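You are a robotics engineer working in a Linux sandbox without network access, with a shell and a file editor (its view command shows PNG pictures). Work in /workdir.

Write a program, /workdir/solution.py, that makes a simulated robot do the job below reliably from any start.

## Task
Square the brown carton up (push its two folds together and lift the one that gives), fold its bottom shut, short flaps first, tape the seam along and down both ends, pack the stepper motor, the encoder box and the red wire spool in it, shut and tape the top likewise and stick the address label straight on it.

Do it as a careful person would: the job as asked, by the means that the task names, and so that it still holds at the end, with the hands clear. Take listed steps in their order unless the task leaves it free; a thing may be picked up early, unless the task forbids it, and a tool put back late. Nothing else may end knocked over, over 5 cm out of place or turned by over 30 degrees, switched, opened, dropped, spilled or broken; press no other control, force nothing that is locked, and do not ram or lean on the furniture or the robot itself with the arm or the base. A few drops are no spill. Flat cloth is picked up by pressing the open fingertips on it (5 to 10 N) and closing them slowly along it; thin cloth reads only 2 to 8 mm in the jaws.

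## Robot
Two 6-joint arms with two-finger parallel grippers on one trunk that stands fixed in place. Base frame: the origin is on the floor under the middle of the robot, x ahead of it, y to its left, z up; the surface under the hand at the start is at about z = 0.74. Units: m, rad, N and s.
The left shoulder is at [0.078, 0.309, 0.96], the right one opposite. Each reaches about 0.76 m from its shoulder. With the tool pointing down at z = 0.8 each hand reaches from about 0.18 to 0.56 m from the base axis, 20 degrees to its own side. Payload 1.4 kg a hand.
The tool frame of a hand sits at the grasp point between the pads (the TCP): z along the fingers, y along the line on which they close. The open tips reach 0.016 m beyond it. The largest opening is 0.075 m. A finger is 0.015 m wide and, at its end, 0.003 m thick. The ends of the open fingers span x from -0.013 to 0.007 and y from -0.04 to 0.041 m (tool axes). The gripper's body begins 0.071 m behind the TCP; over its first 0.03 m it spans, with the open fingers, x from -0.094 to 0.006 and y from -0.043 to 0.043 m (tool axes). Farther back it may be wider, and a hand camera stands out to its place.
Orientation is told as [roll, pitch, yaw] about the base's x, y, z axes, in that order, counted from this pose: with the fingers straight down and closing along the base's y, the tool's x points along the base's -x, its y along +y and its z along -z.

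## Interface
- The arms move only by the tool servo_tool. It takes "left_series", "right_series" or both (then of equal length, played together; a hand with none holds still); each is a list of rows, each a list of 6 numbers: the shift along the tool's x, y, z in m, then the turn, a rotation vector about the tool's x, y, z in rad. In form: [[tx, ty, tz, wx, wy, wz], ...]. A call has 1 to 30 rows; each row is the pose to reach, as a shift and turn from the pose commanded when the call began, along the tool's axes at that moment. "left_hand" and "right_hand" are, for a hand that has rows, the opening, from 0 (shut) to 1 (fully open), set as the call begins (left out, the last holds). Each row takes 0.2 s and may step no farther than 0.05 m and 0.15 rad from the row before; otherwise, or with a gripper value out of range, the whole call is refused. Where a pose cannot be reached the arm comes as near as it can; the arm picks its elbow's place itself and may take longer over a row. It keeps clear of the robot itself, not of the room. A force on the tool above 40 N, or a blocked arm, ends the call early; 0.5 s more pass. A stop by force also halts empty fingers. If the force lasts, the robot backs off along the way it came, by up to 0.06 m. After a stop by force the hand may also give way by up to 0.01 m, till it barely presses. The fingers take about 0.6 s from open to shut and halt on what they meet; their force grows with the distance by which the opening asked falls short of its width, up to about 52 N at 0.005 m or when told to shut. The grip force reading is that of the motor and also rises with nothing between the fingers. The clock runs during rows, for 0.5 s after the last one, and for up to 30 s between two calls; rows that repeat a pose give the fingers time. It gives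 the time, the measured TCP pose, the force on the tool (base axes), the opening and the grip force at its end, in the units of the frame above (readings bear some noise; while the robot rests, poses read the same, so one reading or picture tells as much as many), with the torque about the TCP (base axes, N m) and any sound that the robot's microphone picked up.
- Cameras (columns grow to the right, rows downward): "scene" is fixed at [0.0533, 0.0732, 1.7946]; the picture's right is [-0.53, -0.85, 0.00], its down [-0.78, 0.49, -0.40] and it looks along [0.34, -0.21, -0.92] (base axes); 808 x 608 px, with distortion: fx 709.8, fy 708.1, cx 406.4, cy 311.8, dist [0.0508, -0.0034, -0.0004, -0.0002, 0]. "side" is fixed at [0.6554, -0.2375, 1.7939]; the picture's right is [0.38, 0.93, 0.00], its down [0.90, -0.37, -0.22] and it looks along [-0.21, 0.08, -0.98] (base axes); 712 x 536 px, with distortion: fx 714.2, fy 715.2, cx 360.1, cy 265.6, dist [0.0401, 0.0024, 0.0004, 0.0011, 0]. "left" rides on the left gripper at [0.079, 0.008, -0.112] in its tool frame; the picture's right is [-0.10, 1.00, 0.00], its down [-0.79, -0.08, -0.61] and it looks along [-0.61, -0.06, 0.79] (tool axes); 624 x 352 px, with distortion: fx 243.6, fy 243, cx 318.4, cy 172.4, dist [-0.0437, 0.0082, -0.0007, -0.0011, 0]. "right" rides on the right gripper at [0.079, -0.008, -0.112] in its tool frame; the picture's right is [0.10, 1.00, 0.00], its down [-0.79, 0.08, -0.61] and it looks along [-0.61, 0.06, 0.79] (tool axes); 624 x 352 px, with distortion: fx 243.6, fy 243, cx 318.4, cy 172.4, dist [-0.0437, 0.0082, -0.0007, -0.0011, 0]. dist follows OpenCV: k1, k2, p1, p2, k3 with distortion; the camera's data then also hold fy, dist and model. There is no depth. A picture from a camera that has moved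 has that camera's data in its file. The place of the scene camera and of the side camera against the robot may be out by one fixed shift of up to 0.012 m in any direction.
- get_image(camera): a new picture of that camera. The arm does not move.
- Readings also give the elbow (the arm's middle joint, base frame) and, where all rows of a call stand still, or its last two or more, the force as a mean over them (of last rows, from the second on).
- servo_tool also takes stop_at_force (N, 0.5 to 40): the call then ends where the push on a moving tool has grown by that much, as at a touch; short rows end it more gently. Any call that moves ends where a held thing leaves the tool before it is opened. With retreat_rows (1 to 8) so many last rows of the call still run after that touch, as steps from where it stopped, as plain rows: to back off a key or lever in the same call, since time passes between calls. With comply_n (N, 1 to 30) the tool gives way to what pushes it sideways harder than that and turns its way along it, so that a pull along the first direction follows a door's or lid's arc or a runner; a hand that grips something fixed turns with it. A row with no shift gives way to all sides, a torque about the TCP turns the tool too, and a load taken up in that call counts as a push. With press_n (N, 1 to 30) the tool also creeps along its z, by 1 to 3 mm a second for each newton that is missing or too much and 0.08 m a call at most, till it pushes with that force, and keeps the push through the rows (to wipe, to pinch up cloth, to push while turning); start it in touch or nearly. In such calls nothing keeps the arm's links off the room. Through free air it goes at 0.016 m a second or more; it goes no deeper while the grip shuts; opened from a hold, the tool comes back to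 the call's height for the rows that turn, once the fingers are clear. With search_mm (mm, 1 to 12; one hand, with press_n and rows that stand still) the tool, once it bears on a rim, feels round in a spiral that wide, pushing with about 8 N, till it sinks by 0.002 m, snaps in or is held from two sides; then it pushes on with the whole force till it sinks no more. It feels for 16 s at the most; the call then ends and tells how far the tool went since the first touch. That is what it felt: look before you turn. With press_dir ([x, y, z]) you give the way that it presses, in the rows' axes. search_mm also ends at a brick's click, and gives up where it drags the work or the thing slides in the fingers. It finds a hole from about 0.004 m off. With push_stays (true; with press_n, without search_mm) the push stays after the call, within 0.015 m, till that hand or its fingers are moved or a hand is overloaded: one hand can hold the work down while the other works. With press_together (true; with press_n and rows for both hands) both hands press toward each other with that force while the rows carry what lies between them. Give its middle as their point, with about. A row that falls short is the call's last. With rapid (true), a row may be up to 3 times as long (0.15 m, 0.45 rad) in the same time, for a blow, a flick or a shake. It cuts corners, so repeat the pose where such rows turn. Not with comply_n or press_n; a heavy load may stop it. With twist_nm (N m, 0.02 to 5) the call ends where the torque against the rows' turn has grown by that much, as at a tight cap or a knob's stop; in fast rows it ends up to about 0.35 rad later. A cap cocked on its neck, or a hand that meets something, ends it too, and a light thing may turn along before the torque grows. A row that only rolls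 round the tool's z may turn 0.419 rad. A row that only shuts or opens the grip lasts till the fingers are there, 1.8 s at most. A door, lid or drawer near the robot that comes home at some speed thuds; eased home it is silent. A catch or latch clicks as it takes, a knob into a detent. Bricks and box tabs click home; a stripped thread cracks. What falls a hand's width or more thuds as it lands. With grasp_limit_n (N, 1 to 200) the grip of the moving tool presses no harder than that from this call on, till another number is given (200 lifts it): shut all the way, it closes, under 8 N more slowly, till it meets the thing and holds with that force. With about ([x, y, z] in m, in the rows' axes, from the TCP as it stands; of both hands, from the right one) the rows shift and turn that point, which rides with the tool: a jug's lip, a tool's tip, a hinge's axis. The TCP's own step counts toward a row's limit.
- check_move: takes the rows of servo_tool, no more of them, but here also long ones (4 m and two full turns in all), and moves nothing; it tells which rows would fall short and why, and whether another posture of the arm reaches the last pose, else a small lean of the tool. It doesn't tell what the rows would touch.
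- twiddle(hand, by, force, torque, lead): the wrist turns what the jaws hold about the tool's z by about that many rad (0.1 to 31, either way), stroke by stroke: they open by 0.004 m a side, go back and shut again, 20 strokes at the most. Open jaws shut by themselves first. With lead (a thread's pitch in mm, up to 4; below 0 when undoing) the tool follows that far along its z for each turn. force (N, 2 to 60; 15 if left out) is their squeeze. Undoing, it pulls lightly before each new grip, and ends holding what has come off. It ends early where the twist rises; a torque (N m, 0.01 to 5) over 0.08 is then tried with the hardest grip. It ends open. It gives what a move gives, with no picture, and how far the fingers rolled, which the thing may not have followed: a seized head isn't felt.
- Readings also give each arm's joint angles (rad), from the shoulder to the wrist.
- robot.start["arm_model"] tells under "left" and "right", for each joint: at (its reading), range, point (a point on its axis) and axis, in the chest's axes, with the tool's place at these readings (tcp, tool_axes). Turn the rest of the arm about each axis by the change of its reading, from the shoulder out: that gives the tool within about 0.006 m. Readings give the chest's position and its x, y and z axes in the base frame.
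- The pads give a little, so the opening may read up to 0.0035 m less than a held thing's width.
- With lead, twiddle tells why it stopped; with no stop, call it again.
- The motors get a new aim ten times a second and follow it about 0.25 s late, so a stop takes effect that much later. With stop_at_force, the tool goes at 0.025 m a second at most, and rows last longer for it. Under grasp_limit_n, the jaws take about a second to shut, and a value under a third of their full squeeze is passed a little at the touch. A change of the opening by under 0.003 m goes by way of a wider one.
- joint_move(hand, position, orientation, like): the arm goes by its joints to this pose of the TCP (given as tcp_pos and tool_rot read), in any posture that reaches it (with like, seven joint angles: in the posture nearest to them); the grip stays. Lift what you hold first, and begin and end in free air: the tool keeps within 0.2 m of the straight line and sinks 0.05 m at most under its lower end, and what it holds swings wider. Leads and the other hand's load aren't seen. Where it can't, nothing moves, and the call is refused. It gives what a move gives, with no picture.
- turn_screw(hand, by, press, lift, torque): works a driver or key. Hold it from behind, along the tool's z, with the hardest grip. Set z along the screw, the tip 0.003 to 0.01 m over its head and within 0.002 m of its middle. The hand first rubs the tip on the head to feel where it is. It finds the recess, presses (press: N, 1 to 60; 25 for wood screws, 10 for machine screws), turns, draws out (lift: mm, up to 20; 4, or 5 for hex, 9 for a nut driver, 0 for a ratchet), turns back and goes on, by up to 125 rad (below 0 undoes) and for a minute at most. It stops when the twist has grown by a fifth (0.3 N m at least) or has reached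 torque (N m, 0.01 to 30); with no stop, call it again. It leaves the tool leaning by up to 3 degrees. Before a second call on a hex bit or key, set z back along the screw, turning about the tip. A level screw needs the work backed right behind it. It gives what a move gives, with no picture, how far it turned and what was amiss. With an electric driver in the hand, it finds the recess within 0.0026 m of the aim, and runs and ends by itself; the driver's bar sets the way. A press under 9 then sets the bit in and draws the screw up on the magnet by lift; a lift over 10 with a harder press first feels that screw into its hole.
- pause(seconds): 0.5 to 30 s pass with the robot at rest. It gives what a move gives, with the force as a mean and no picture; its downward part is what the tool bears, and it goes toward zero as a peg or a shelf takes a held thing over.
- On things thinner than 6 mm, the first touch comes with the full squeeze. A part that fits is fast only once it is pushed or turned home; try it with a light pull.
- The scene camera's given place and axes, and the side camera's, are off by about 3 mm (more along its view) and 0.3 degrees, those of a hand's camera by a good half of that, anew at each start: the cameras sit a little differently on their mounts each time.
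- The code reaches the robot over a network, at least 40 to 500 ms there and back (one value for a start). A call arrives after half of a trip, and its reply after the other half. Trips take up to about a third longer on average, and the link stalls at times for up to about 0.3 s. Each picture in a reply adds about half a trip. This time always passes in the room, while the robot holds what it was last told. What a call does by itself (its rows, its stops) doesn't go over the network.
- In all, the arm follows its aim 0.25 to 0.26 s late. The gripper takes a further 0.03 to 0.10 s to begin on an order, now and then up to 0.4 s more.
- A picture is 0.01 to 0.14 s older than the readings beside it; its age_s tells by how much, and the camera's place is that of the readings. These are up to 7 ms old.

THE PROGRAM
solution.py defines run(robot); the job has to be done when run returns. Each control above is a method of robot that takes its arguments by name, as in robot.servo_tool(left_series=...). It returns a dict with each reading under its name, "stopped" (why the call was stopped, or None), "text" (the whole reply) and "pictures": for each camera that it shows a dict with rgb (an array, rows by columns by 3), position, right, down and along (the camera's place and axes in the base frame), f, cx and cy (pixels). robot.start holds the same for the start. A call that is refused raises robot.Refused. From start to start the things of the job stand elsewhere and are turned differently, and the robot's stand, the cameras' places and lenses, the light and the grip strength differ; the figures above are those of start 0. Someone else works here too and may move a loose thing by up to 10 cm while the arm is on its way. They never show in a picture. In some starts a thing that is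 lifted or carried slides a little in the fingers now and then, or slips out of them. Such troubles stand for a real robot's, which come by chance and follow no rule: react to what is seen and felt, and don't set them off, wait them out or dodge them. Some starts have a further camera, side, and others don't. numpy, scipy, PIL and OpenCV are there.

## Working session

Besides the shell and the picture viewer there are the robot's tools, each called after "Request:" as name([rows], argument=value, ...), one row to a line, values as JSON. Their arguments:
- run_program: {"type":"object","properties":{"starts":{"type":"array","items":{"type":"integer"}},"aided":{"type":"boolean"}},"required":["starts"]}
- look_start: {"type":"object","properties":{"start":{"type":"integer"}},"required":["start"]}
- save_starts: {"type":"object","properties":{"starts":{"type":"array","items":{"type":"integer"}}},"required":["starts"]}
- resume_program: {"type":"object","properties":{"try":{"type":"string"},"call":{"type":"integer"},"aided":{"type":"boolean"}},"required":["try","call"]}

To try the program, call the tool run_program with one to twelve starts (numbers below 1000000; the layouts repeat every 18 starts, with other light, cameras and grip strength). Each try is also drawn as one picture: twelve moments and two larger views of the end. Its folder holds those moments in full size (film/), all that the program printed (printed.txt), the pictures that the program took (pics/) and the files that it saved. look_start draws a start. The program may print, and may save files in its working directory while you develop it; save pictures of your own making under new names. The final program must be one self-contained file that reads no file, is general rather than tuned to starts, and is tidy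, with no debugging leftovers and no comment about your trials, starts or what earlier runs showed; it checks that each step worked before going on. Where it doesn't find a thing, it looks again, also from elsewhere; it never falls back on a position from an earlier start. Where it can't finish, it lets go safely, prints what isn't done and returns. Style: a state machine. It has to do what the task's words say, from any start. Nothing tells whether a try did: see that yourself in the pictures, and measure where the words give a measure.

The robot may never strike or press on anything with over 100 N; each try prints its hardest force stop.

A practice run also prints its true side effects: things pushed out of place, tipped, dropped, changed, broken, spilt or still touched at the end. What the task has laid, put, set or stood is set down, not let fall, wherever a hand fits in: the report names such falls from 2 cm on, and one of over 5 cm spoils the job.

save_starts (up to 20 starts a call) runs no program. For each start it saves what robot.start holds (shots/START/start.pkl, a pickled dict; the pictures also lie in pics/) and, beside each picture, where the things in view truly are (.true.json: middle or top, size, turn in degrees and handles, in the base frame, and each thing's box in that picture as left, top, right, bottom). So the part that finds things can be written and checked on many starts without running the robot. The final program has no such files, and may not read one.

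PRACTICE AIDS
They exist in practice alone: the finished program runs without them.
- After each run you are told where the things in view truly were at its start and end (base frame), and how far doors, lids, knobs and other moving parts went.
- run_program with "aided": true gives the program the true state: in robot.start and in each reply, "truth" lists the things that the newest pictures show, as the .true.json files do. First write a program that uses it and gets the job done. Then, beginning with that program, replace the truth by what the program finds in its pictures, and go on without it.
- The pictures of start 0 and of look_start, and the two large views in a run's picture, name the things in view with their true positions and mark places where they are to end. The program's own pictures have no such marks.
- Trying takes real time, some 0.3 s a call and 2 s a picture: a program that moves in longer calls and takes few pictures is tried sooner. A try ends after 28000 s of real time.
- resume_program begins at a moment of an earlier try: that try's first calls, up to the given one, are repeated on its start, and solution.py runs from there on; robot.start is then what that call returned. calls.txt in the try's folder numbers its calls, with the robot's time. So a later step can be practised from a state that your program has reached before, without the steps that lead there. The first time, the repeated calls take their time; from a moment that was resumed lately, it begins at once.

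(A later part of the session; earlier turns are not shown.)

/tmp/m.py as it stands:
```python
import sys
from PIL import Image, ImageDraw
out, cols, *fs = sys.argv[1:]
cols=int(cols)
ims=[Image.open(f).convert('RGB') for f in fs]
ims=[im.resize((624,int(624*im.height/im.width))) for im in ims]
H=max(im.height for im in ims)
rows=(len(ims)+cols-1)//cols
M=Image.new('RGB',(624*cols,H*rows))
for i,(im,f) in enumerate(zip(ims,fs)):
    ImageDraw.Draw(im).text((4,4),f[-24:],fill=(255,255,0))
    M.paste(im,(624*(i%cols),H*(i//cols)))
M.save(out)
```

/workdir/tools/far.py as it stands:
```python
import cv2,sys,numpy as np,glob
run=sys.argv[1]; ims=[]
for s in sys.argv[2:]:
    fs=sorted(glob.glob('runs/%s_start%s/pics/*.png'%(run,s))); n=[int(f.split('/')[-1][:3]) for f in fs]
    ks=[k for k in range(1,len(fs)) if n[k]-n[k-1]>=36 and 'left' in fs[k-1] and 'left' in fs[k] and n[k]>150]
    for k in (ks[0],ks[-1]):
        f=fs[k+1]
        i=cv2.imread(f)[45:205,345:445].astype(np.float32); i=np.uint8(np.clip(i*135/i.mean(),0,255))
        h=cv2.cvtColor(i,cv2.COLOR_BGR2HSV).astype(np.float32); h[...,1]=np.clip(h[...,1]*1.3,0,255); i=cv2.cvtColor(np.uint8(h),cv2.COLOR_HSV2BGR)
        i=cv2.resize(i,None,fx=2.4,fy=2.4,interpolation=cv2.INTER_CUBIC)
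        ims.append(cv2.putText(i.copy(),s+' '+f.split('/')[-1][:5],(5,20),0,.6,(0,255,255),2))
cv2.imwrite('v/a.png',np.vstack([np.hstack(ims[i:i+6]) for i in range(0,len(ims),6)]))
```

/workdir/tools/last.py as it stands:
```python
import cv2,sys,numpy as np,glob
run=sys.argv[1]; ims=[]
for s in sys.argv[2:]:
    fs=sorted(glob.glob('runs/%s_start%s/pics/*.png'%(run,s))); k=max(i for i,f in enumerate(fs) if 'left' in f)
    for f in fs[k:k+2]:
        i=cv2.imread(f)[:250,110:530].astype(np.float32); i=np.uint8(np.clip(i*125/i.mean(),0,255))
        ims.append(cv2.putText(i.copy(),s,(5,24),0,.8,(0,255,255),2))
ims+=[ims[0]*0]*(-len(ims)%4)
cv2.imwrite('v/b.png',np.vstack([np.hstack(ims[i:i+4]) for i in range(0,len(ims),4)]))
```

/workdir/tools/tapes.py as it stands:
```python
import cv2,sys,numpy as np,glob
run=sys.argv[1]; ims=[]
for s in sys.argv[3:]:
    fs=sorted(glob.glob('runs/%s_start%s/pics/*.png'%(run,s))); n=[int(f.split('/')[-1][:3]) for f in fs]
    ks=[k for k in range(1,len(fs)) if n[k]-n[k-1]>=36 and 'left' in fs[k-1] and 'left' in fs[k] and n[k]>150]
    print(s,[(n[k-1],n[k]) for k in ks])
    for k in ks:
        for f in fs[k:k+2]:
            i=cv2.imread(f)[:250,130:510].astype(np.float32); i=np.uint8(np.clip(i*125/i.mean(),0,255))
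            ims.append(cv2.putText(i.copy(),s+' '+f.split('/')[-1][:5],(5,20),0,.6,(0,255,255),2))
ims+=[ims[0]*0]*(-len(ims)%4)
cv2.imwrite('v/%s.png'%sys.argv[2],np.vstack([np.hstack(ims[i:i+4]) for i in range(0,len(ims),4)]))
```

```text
truly, at the end (base frame, m): brown carton middle [0.479, -0.191, 0.787], turned -57.0 degrees; stepper motor middle [0.37, -0.172, 0.777], turned -159.0 degrees; brown carton inside top [0.41, -0.235, 0.748], turned -57.0 degrees; encoder box middle [0.439, -0.297, 0.77], turned 134.0 degrees; address label middle [0.434, -0.193, 0.835], turned -147.0 degrees; brown carton back top flap middle [0.379, -0.263, 0.833], turned to 89.9 degrees (shut 90.0, open 0.0); brown carton back wall middle [0.345, -0.285, 0.787], turned to 92.3 degrees (shut 90.0, open 0.0); brown carton right top flap middle [0.45, -0.298, 0.829], turned to 89.9 degrees (shut 90.0, open 0.0); brown carton right wall middle [0.473, -0.332, 0.787], turned to 87.7 degrees (shut 90.0, open 0.0); red tape gun middle [0.499, -0.569, 0.769], turned 20.0 degrees; brown carton back bottom flap middle [0.379, -0.263, 0.742], turned to 90.0 degrees (shut 90.0, open 0.0); brown carton front top flap middle [0.445, -0.213, 0.833], turned to 90.2 degrees (shut 90.0, open 0.0); brown carton left top flap middle [0.374, -0.178, 0.829], turned to 89.9 degrees (shut 90.0, open 0.0); brown carton left wall middle [0.351, -0.144, 0.787], turned to 87.7 degrees (shut 90.0, open 0.0); brown carton left bottom flap middle [0.374, -0.178, 0.745], turned to 89.7 degrees (shut 90.0, open 0.0); brown carton front bottom flap middle [0.445, -0.213, 0.742], turned to 90.0 degrees (shut 90.0, open 0.0)
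truly, parts that move: brown carton back bottom flap turns from 90 (shut) to 0 (open) degrees: 0 at the start, -1.3 to 90.3 on the way, 90 at the end; brown carton right bottom flap turns from 90 (shut) to 0 (open) degrees: -0 at the start, -0 to 136.6 on the way, 89.7 at the end; brown carton front bottom flap turns from 90 (shut) to 0 (open) degrees: 0 at the start, -0.1 to 90.3 on the way, 90 at the end; brown carton back wall turns from 90 (shut) to 0 (open) degrees: 178 at the start, 45 to 178 on the way, 92.3 at the end; brown carton left bottom flap turns from 90 (shut) to 0 (open) degrees: 0 at the start, 0 to 131.9 on the way, 89.7 at the end; brown carton left wall turns from 90 (shut) to 0 (open) degrees: 2 at the start, 2 to 135 on the way, 87.7 at the end; brown carton back top flap turns from 90 (shut) to 0 (open) degrees: 0 at the start, 0 to 90.3 on the way, 89.9 at the end; brown carton front top flap turns from 90 (shut) to 0 (open) degrees: 0 at the start, -2.7 to 90.3 on the way, 90.2 at the end
pack: the stepper motor is no longer where it was seen

start 305: the program ran to its end; ended at 1204 s after 588 calls; force stops 0; side effects: none; picture: runs/078_start305/film.png
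truly, at the start (base frame, m): brown carton middle [0.433, -0.271, 0.742], turned -92.0 degrees; stepper motor middle [0.468, -0.033, 0.77], turned 161.0 degrees; brown carton inside top [0.393, -0.269, 0.823], turned -92.0 degrees; encoder box middle [0.378, -0.033, 0.762], turned 1.0 degrees; red wire spool middle [0.334, -0.102, 0.759], turned -93.0 degrees; address label middle [0.565, 0.02, 0.815], turned -101.0 degrees; brown carton left bottom flap middle [0.352, -0.238, 0.748], turned to 0.0 degrees (shut 90.0, open 0.0); brown carton front bottom flap middle [0.347, -0.268, 0.742], turned to 0.0 degrees (shut 90.0, open 0.0); brown carton left wall middle [0.434, -0.241, 0.748], turned to 2.0 degrees (shut 90.0, open 0.0); brown carton back bottom flap middle [0.341, -0.428, 0.751], turned to 0.0 degrees (shut 90.0, open 0.0); brown carton back wall middle [0.427, -0.431, 0.751], turned to 178.0 degrees (shut 90.0, open 0.0); brown carton right bottom flap middle [0.344, -0.458, 0.745], turned to -0.0 degrees (shut 90.0, open 0.0); brown carton right wall middle [0.426, -0.461, 0.745], turned to 2.0 degrees (shut 90.0, open 0.0); brown carton left top flap middle [0.516, -0.244, 0.748], turned to 0.0 degrees (shut 90.0, open 0.0); brown carton front top flap middle [0.519, -0.274, 0.742], turned to 0.0 degrees (shut 90.0, open 0.0); brown carton back top flap middle [0.514, -0.434, 0.751], turned to 0.0 degrees (shut 90.0, open 0.0)
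truly, at the end (base frame, m): brown carton middle [0.496, -0.108, 0.787], turned -55.0 degrees; stepper motor middle [0.378, -0.102, 0.777], turned 38.0 degrees; brown carton inside top [0.429, -0.155, 0.748], turned -55.0 degrees; encoder box middle [0.457, -0.216, 0.77], turned -54.0 degrees; red wire spool middle [0.423, -0.15, 0.764], turned -4.0 degrees; address label middle [0.446, -0.116, 0.835], turned -146.0 degrees; red tape gun middle [0.446, -0.669, 0.769], turned 12.0 degrees; brown carton back wall middle [0.366, -0.207, 0.787], turned to 92.4 degrees (shut 90.0, open 0.0); brown carton back top flap middle [0.399, -0.183, 0.833], turned to 90.0 degrees (shut 90.0, open 0.0); brown carton right top flap middle [0.471, -0.217, 0.829], turned to 89.9 degrees (shut 90.0, open 0.0); brown carton right wall middle [0.495, -0.249, 0.787], turned to 87.6 degrees (shut 90.0, open 0.0); brown carton back bottom flap middle [0.399, -0.183, 0.742], turned to 90.0 degrees (shut 90.0, open 0.0); brown carton front top flap middle [0.463, -0.131, 0.833], turned to 90.2 degrees (shut 90.0, open 0.0)
truly, parts that move: brown carton left bottom flap turns from 90 (shut) to 0 (open) degrees: 0 at the start, 0 to 129.6 on the way, 89.7 at the end; brown carton front bottom flap turns from 90 (shut) to 0 (open) degrees: 0 at the start, -0.7 to 90.3 on the way, 90 at the end; brown carton left wall turns from 90 (shut) to 0 (open) degrees: 2 at the start, 2 to 135 on the way, 87.6 at the end; brown carton back bottom flap turns from 90 (shut) to 0 (open) degrees: 0 at the start, -1.5 to 90.3 on the way, 90 at the end; brown carton back wall turns from 90 (shut) to 0 (open) degrees: 178 at the start, 45 to 178 on the way, 92.4 at the end; brown carton right bottom flap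 turns from 90 (shut) to 0 (open) degrees: -0 at the start, -0 to 138.3 on the way, 89.7 at the end; brown carton right wall turns from 90 (shut) to 0 (open) degrees: 2 at the start, 2 to 135 on the way, 87.6 at the end; brown carton left top flap turns from 90 (shut) to 0 (open) degrees: 0 at the start, -76.6 to 117.8 on the way, 89.9 at the end
pack: the stepper motor is no longer where it was seen

start 306: the program ran to its end; ended at 960 s after 470 calls; force stops 0; side effects: none; picture: runs/078_start306/film.png
truly, at the start (base frame, m): brown carton middle [0.403, -0.182, 0.742], turned -102.0 degrees; stepper motor middle [0.262, 0.188, 0.77], turned -16.0 degrees; brown carton inside top [0.364, -0.174, 0.823], turned -102.0 degrees; encoder box middle [0.319, 0.038, 0.762], turned -28.0 degrees; red wire spool middle [0.429, 0.018, 0.759], turned 152.0 degrees; address label middle [0.541, 0.103, 0.815], turned -97.0 degrees; brown carton front bottom flap middle [0.318, -0.164, 0.742], turned to 0.0 degrees (shut 90.0, open 0.0); brown carton left bottom flap middle [0.328, -0.136, 0.748], turned to 0.0 degrees (shut 90.0, open 0.0); brown carton back bottom flap middle [0.286, -0.321, 0.751], turned to 0.0 degrees (shut 90.0, open 0.0); brown carton left wall middle [0.409, -0.152, 0.748], turned to 2.0 degrees (shut 90.0, open 0.0); brown carton back wall middle [0.371, -0.338, 0.751], turned to 178.0 degrees (shut 90.0, open 0.0); brown carton front top flap middle [0.487, -0.199, 0.742], turned to 0.0 degrees (shut 90.0, open 0.0); brown carton left top flap middle [0.49, -0.169, 0.748], turned to 0.0 degrees (shut 90.0, open 0.0); brown carton back top flap middle [0.455, -0.356, 0.751], turned to 0.0 degrees (shut 90.0,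 open 0.0); red tape gun middle [0.444, -0.561, 0.769], turned 10.0 degrees; carton leaflet middle [0.723, -0.229, 0.873], turned -79.0 degrees
truly, at the end (base frame, m): brown carton middle [0.502, -0.115, 0.787], turned -56.0 degrees; stepper motor middle [0.396, -0.106, 0.777], turned 22.0 degrees; brown carton inside top [0.434, -0.161, 0.748], turned -56.0 degrees; encoder box middle [0.466, -0.224, 0.77], turned -46.0 degrees; red wire spool middle [0.432, -0.157, 0.764], turned -82.0 degrees; address label middle [0.454, -0.126, 0.835], turned -146.0 degrees; red tape gun middle [0.455, -0.568, 0.769], turned 14.0 degrees; brown carton back wall middle [0.37, -0.213, 0.787], turned to 92.4 degrees (shut 90.0, open 0.0); brown carton back top flap middle [0.404, -0.19, 0.833], turned to 89.9 degrees (shut 90.0, open 0.0); brown carton right top flap middle [0.475, -0.224, 0.829], turned to 90.0 degrees (shut 90.0, open 0.0); brown carton right wall middle [0.499, -0.256, 0.787], turned to 87.6 degrees (shut 90.0, open 0.0); brown carton back bottom flap middle [0.404, -0.19, 0.742], turned to 90.0 degrees (shut 90.0, open 0.0); brown carton front top flap middle [0.468, -0.138, 0.833], turned to 90.2 degrees (shut 90.0, open 0.0); brown carton left top flap middle [0.397, -0.104, 0.829], turned to 90.0 degrees (shut 90.0, open 0.0)
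truly, parts that move: brown carton front bottom flap turns from 90 (shut) to 0 (open) degrees: 0 at the start, 0 to 90.3 on the way, 90 at the end; brown carton left bottom flap turns from 90 (shut) to 0 (open) degrees: 0 at the start, 0 to 129.5 on the way, 89.7 at the end; brown carton back bottom flap turns from 90 (shut) to 0 (open) degrees: 0 at the start, 0 to 90.3 on the way, 90 at the end; brown carton left wall turns from 90 (shut) to 0 (open) degrees: 2 at the start, 2 to 135 on the way, 87.6 at the end; brown carton back wall turns from 90 (shut) to 0 (open) degrees: 178 at the start, 45 to 178 on the way, 92.4 at the end; brown carton front top flap turns from 90 (shut) to 0 (open) degrees: 0 at the start, -2.6 to 90.3 on the way, 90.2 at the end; brown carton left top flap turns from 90 (shut) to 0 (open) degrees: 0 at the start, -71.5 to 114.8 on the way, 90 at the end; brown carton back top flap turns from 90 (shut) to 0 (open) degrees: 0 at the start, 0 to 90.3 on the way, 89.9 at the end

start 307: the program ran to its end; ended at 1124 s after 559 calls; force stops 0; side effects: none; picture: runs/078_start307/film.png
truly, at the start (base frame, m): brown carton middle [0.359, -0.122, 0.742], turned -81.0 degrees; stepper motor middle [0.3, 0.215, 0.77], turned -160.0 degrees; brown carton inside top [0.32, -0.128, 0.823], turned -81.0 degrees; encoder box middle [0.247, 0.125, 0.762], turned 59.0 degrees; red wire spool middle [0.359, 0.117, 0.759], turned -27.0 degrees; address label middle [0.51, 0.14, 0.815], turned -104.0 degrees; brown carton left bottom flap middle [0.273, -0.105, 0.748], turned to 0.0 degrees (shut 90.0, open 0.0); brown carton front bottom flap middle [0.273, -0.136, 0.742], turned to 0.0 degrees (shut 90.0, open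 0.0); brown carton left wall middle [0.354, -0.093, 0.748], turned to 2.0 degrees (shut 90.0, open 0.0); brown carton left top flap middle [0.436, -0.08, 0.748], turned to 0.0 degrees (shut 90.0, open 0.0); brown carton back bottom flap middle [0.298, -0.294, 0.751], turned to 0.0 degrees (shut 90.0, open 0.0); brown carton front top flap middle [0.444, -0.109, 0.742], turned to 0.0 degrees (shut 90.0, open 0.0); brown carton back wall middle [0.383, -0.28, 0.751], turned to 178.0 degrees (shut 90.0, open 0.0); brown carton right bottom flap middle [0.306, -0.323, 0.745], turned to -0.0 degrees (shut 90.0, open 0.0); label feeder middle [0.545, 0.131, 0.777], turned -104.0 degrees; brown carton right wall middle [0.388, -0.31, 0.745], turned to 2.0 degrees (shut 90.0, open 0.0)
truly, at the end (base frame, m): brown carton middle [0.455, -0.126, 0.787], turned -62.0 degrees; stepper motor middle [0.335, -0.096, 0.777], turned -62.0 degrees; brown carton inside top [0.383, -0.164, 0.748], turned -62.0 degrees; encoder box middle [0.428, -0.217, 0.77], turned -43.0 degrees; red wire spool middle [0.361, -0.149, 0.766], turned -26.0 degrees; address label middle [0.342, -0.157, 0.835], turned -146.0 degrees; red tape gun middle [0.423, -0.515, 0.769], turned 13.0 degrees; brown carton right top flap middle [0.416, -0.23, 0.829], turned to 89.8 degrees (shut 90.0, open 0.0); brown carton right wall middle [0.437, -0.265, 0.787], turned to 88.2 degrees (shut 90.0, open 0.0); brown carton back top flap middle [0.349, -0.188, 0.833], turned to 90.0 degrees (shut 90.0, open 0.0); brown carton back wall middle [0.313, -0.207, 0.787], turned to 91.8 degrees (shut 90.0, open 0.0); brown carton back bottom flap middle [0.349, -0.188, 0.742], turned to 90.0 degrees (shut 90.0, open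 0.0); brown carton front top flap middle [0.419, -0.145, 0.833], turned to 90.1 degrees (shut 90.0, open 0.0); brown carton left top flap middle [0.352, -0.103, 0.829], turned to 89.8 degrees (shut 90.0, open 0.0)
truly, parts that move: brown carton left bottom flap turns from 90 (shut) to 0 (open) degrees: 0 at the start, 0 to 129.7 on the way, 89.7 at the end; brown carton front bottom flap turns from 90 (shut) to 0 (open) degrees: 0 at the start, 0 to 90.3 on the way, 90 at the end; brown carton left wall turns from 90 (shut) to 0 (open) degrees: 2 at the start, 2 to 135 on the way, 88.2 at the end; brown carton left top flap turns from 90 (shut) to 0 (open) degrees: 0 at the start, -74.7 to 118.6 on the way, 89.8 at the end; brown carton back bottom flap turns from 90 (shut) to 0 (open) degrees: 0 at the start, 0 to 90.3 on the way, 90 at the end; brown carton front top flap turns from 90 (shut) to 0 (open) degrees: 0 at the start, -2.8 to 90.3 on the way, 90.1 at the end; brown carton back wall turns from 90 (shut) to 0 (open) degrees: 178 at the start, 45 to 178 on the way, 91.8 at the end; brown carton right bottom flap turns from 90 (shut) to 0 (open) degrees: -0 at the start, -0 to 139.4 on the way, 89.7 at the end
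pack: the stepper motor was not gripped
stick_label: the label has stayed on the finger
stick_label: the label has stayed on the finger

start 314: the program ran to its end; ended at 1126 s after 523 calls; force stops 0; side effects: none; picture: runs/078_start314/film.png
truly, at the start (base frame, m): brown carton middle [0.511, -0.136, 0.742], turned -70.0 degrees; stepper motor middle [0.525, 0.07, 0.77], turned 166.0 degrees; brown carton inside top [0.474, -0.15, 0.823], turned -70.0 degrees; encoder box middle [0.482, 0.178, 0.762], turned -6.0 degrees; red wire spool middle [0.599, 0.172, 0.759], turned -170.0 degrees; address label middle [0.703, 0.132, 0.815], turned -113.0 degrees; brown carton left bottom flap middle [0.424, -0.136, 0.748], turned to 0.0 degrees (shut 90.0, open 0.0); brown carton front bottom flap middle [0.43, -0.166, 0.742], turned to 0.0 degrees (shut 90.0, open 0.0); brown carton left wall middle [0.501, -0.108, 0.748], turned to 2.0 degrees (shut 90.0, open 0.0); brown carton back bottom flap middle [0.484, -0.316, 0.751], turned to 0.0 degrees (shut 90.0, open 0.0); brown carton right bottom flap middle [0.498, -0.343, 0.745], turned to -0.0 degrees (shut 90.0, open 0.0); brown carton left top flap middle [0.579, -0.08, 0.748], turned to 0.0 degrees (shut 90.0, open 0.0); brown carton front top flap middle [0.593, -0.107, 0.742], turned to 0.0 degrees (shut 90.0, open 0.0); brown carton back wall middle [0.566, -0.287, 0.751], turned to 178.0 degrees (shut 90.0, open 0.0); brown carton right wall middle [0.576, -0.315, 0.745], turned to 2.0 degrees (shut 90.0, open 0.0); brown carton back top flap middle [0.647, -0.258, 0.751], turned to 0.0 degrees (shut 90.0, open 0.0)
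truly, at the end (base frame, m): brown carton middle [0.523, -0.104, 0.787], turned -51.0 degrees; stepper motor middle [0.409, -0.1, 0.777], turned 28.0 degrees; brown carton inside top [0.459, -0.155, 0.748], turned -51.0 degrees; encoder box middle [0.504, -0.204, 0.77], turned -32.0 degrees; red wire spool middle [0.448, -0.139, 0.765], turned -41.0 degrees; address label middle [0.703, 0.132, 0.815], turned -113.0 degrees; brown carton back top flap middle [0.417, -0.19, 0.863], turned to 42.5 degrees (shut 90.0, open 0.0); brown carton back wall middle [0.396, -0.207, 0.787], turned to 90.3 degrees (shut 90.0, open 0.0); brown carton right top flap middle [0.504, -0.211, 0.831], turned to 87.1 degrees (shut 90.0, open 0.0); brown carton right wall middle [0.53, -0.243, 0.787], turned to 89.7 degrees (shut 90.0, open 0.0); red tape gun middle [0.614, -0.505, 0.769], turned 63.0 degrees; brown carton back bottom flap middle [0.428, -0.182, 0.742], turned to 90.0 degrees (shut 90.0, open 0.0); brown carton right bottom flap middle [0.504, -0.211, 0.745], turned to 89.7 degrees (shut 90.0, open 0.0)
truly, parts that move: brown carton left bottom flap turns from 90 (shut) to 0 (open) degrees: 0 at the start, 0 to 131.1 on the way, 89.7 at the end; brown carton front bottom flap turns from 90 (shut) to 0 (open) degrees: 0 at the start, -1.9 to 90.3 on the way, 90 at the end; brown carton left wall turns from 90 (shut) to 0 (open) degrees: 2 at the start, 2 to 135 on the way, 89.7 at the end; brown carton back bottom flap turns from 90 (shut) to 0 (open) degrees: 0 at the start, -2 to 90.3 on the way, 90 at the end; brown carton right bottom flap turns from 90 (shut) to 0 (open) degrees: -0 at the start, -0 to 137.4 on the way, 89.7 at the end; brown carton left top flap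 turns from 90 (shut) to 0 (open) degrees: 0 at the start, -76.2 to 117.1 on the way, 87.4 at the end; brown carton front top flap turns from 90 (shut) to 0 (open) degrees: 0 at the start, -3.8 to 90.3 on the way, 51.8 at the end; brown carton back wall turns from 90 (shut) to 0 (open) degrees: 178 at the start, 45 to 178 on the way, 90.3 at the end
take_gun: the tape gun was not gripped
take_gun: the tape gun was not gripped
take_gun: a pose is out of reach
take_gun: a pose is out of reach
take_gun: a pose is out of reach
take_gun: a pose is out of reach
take_gun: a pose is out of reach
Not done: the step "take gun", and all that follows it.
```

```bash
cd /workdir; python3 tools/tapes.py 078 a 299 300 301 302 304 305 306 307; python3 tools/last.py 078 299 300 301 302 304 305 306 307; cp v/b.png v/lab.png; python3 /tmp/m.py v/f.png 2 $(ls runs/078_start303/film/*.png | tail -1) $(ls runs/078_start303/pics/*right.png | tail -1) $(ls runs/078_start314/film/*.png | tail -1) $(ls runs/078_start304/film/*.png | sed -n 9p); grep -n "save(" tools/far.py | cut -c1-150; grep -n "^AGAIN_FROM" -A3 src/job.py; sed -n 1043,1060p src/job.py; sed -n 1087,1097p src/job.py
```

```text
299 [(253, 297), (311, 354), (511, 553)]
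300 [(207, 251), (418, 460)]
301 [(219, 265), (435, 478)]
302 [(245, 290), (471, 515)]
304 [(249, 293), (488, 530)]
305 [(274, 317), (549, 590)]
306 [(221, 266), (425, 468)]
307 [(208, 252), (482, 524)]
271:AGAIN_FROM = {'raise_fold': 'align', 'fold_far': 'fold_long', 'take_gun': 'fetch_gun', 'tape': 'fetch_gun', 'return_gun': 'fetch_gun',
272-              'stick_label': 'press_label'}
273-
274-
    def fetch_gun(self):
        """If the tape gun has slipped from the hand: finds it, tips it onto its side and brings it back to its place."""
        if not self.gun_lost or self.visits['fetch_gun'] > 12:
            return 'check_seam' if self.laid_whole else 'turn'
        target = on_table(*self.places[GUN], .04)[:3, 3]
        bearing = heading(target - self.bot.arm['right'].base) + rad(20) * (self.visits['fetch_gun'] % 3 - 1)
        views = [self.look('right', target, (.36, .4), 35, bearing + rad(turn)) for turn in (-70, 0, 70)]
        fit, rest = find_gun(self.eyes, without(views, solids(self.carton.boxes())), cells_near(target, 0.3) & self.free_cells(0.0, [GUN]))
        self.trace(GUN, fit)
        self.places[GUN], self.rests[GUN] = fit.numbers, rest
        if fit.share < LIKELY:
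            raise Trouble('the tape gun is not to be made out')
        if rest is GUN_RESTS[0]:
            self.gun_lost = self.restore_gun(rad(8))
        else:
            self.tip_gun(on_table(*fit.numbers) @ rest)
        return 'fetch_gun'

    def restore_gun(self, leeway):
        """Brings the tape gun to its place as it lay, or else a stage nearer to that; tells whether it had to."""
        home = self.gun_home
        off, handy = self.places[GUN] - home, V(home[0] - 0.13, self.bot.arm['right'].base[1] - 0.17, home[2] - rad(125))
        if norm(off[:2]) < 0.034 and abs(wrap(off[2])) < leeway:
            return False
        goals = np.array([on_table(*home + [0, 0, rad(turn)]) for turn in (0, 45, -45, 90, -90)] + [on_table(*handy)])
        if not self.shift(GUN, Goals(goals, V(1, .06, .06, .02, .02, 0), self.obstacles(None, [GUN])), -0.5):
            self.drag_gun(handy)
        return True
```

View /workdir/v/a.png

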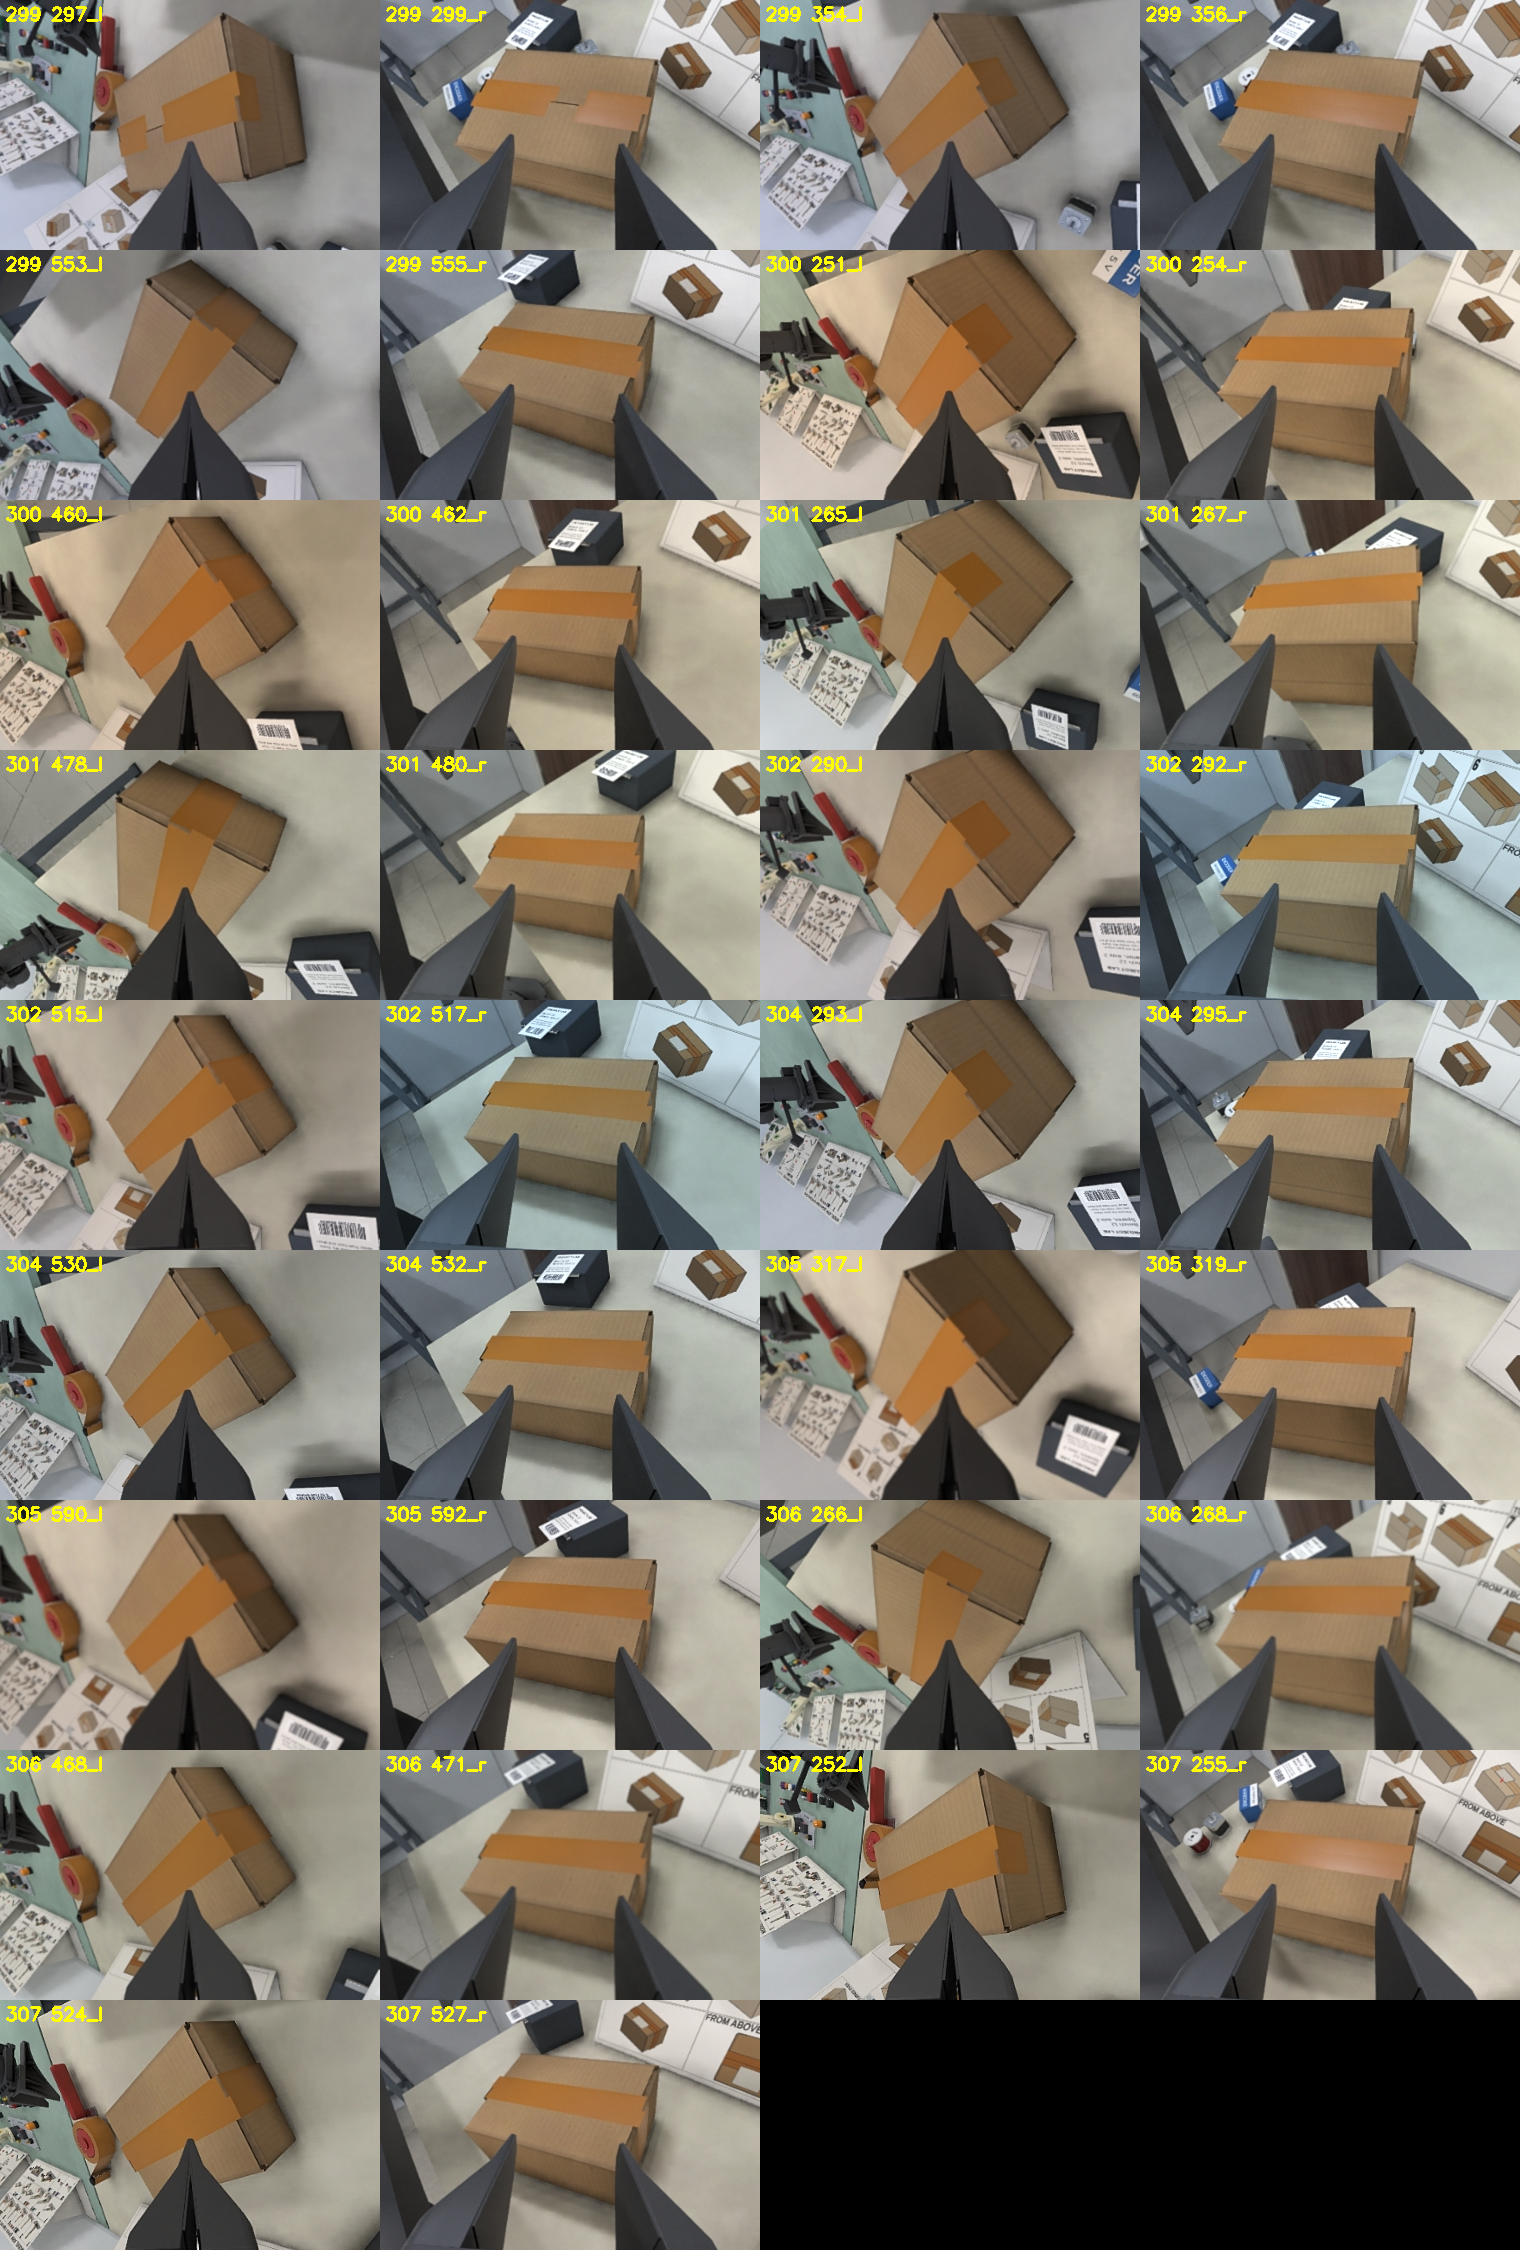

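View /workdir/v/lab.png

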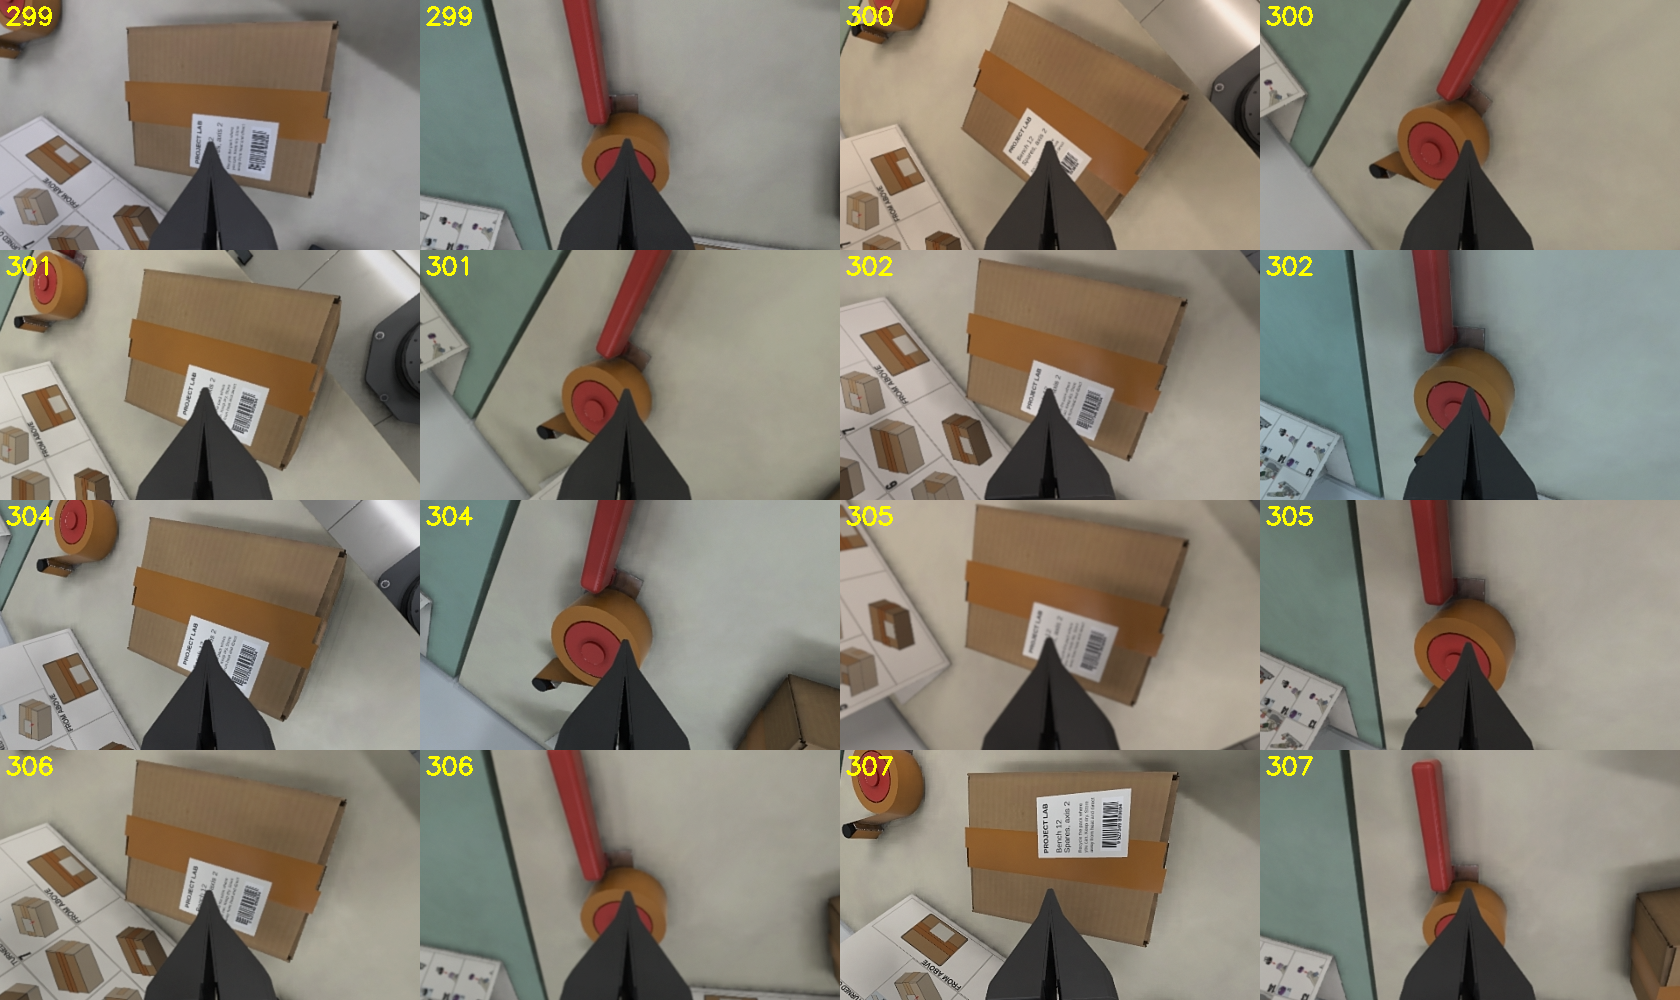

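View /workdir/v/f.png

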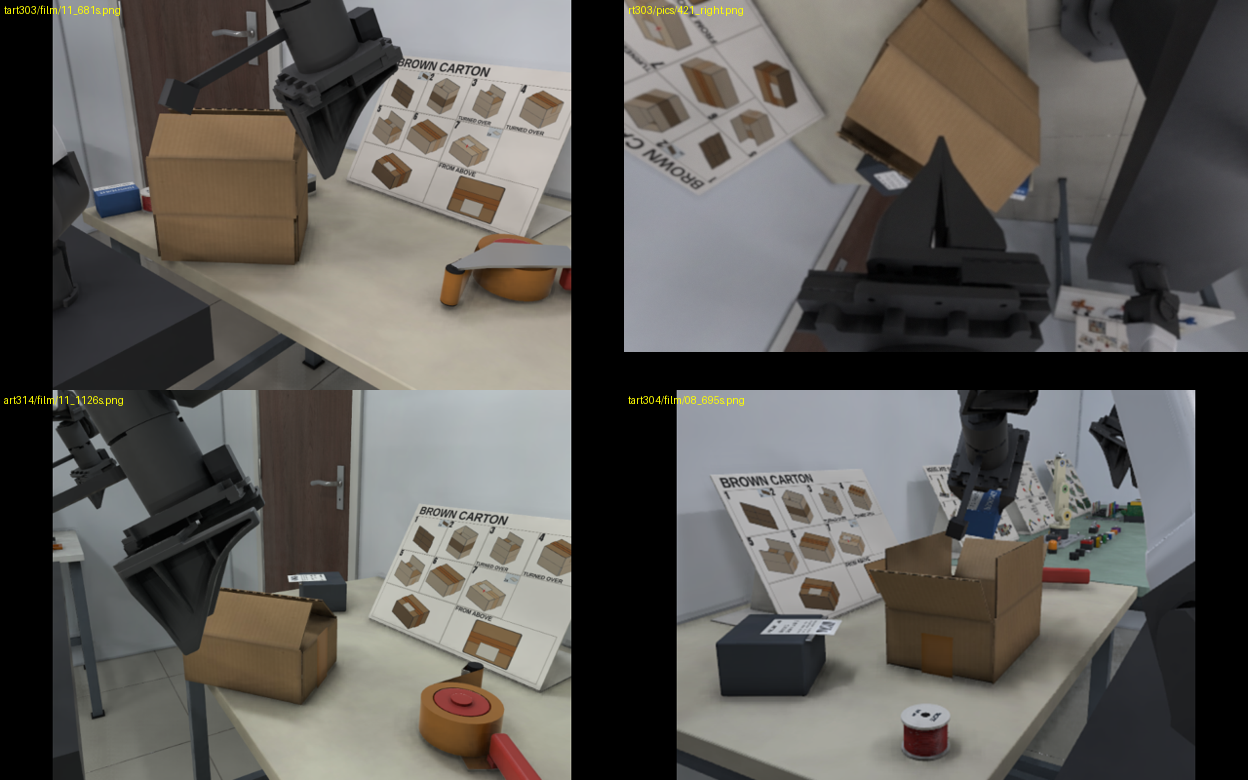

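```bash
cd /workdir; python3 tools/tapes.py 073 a 291 292 293 294 295 297 298; P=runs/078_start304/pics; python3 /tmp/m.py v/f.png 3 $(ls $P/*.png | awk -F/ '{split($NF,a,"_"); if (a[1]+0>405 && a[1]+0<455) print}' | tail -9); cmp solution.py runs/078_start304/solution.py && echo "solution.py is the file that was tried"
```

```text
291 [(190, 234), (471, 514)]
292 [(232, 277), (464, 506)]
293 [(175, 220), (234, 278), (464, 508)]
294 [(179, 228), (456, 500)]
295 [(227, 271), (458, 500)]
297 [(226, 271), (480, 522)]
298 [(203, 247), (435, 476)]
solution.py is the file that was tried
```

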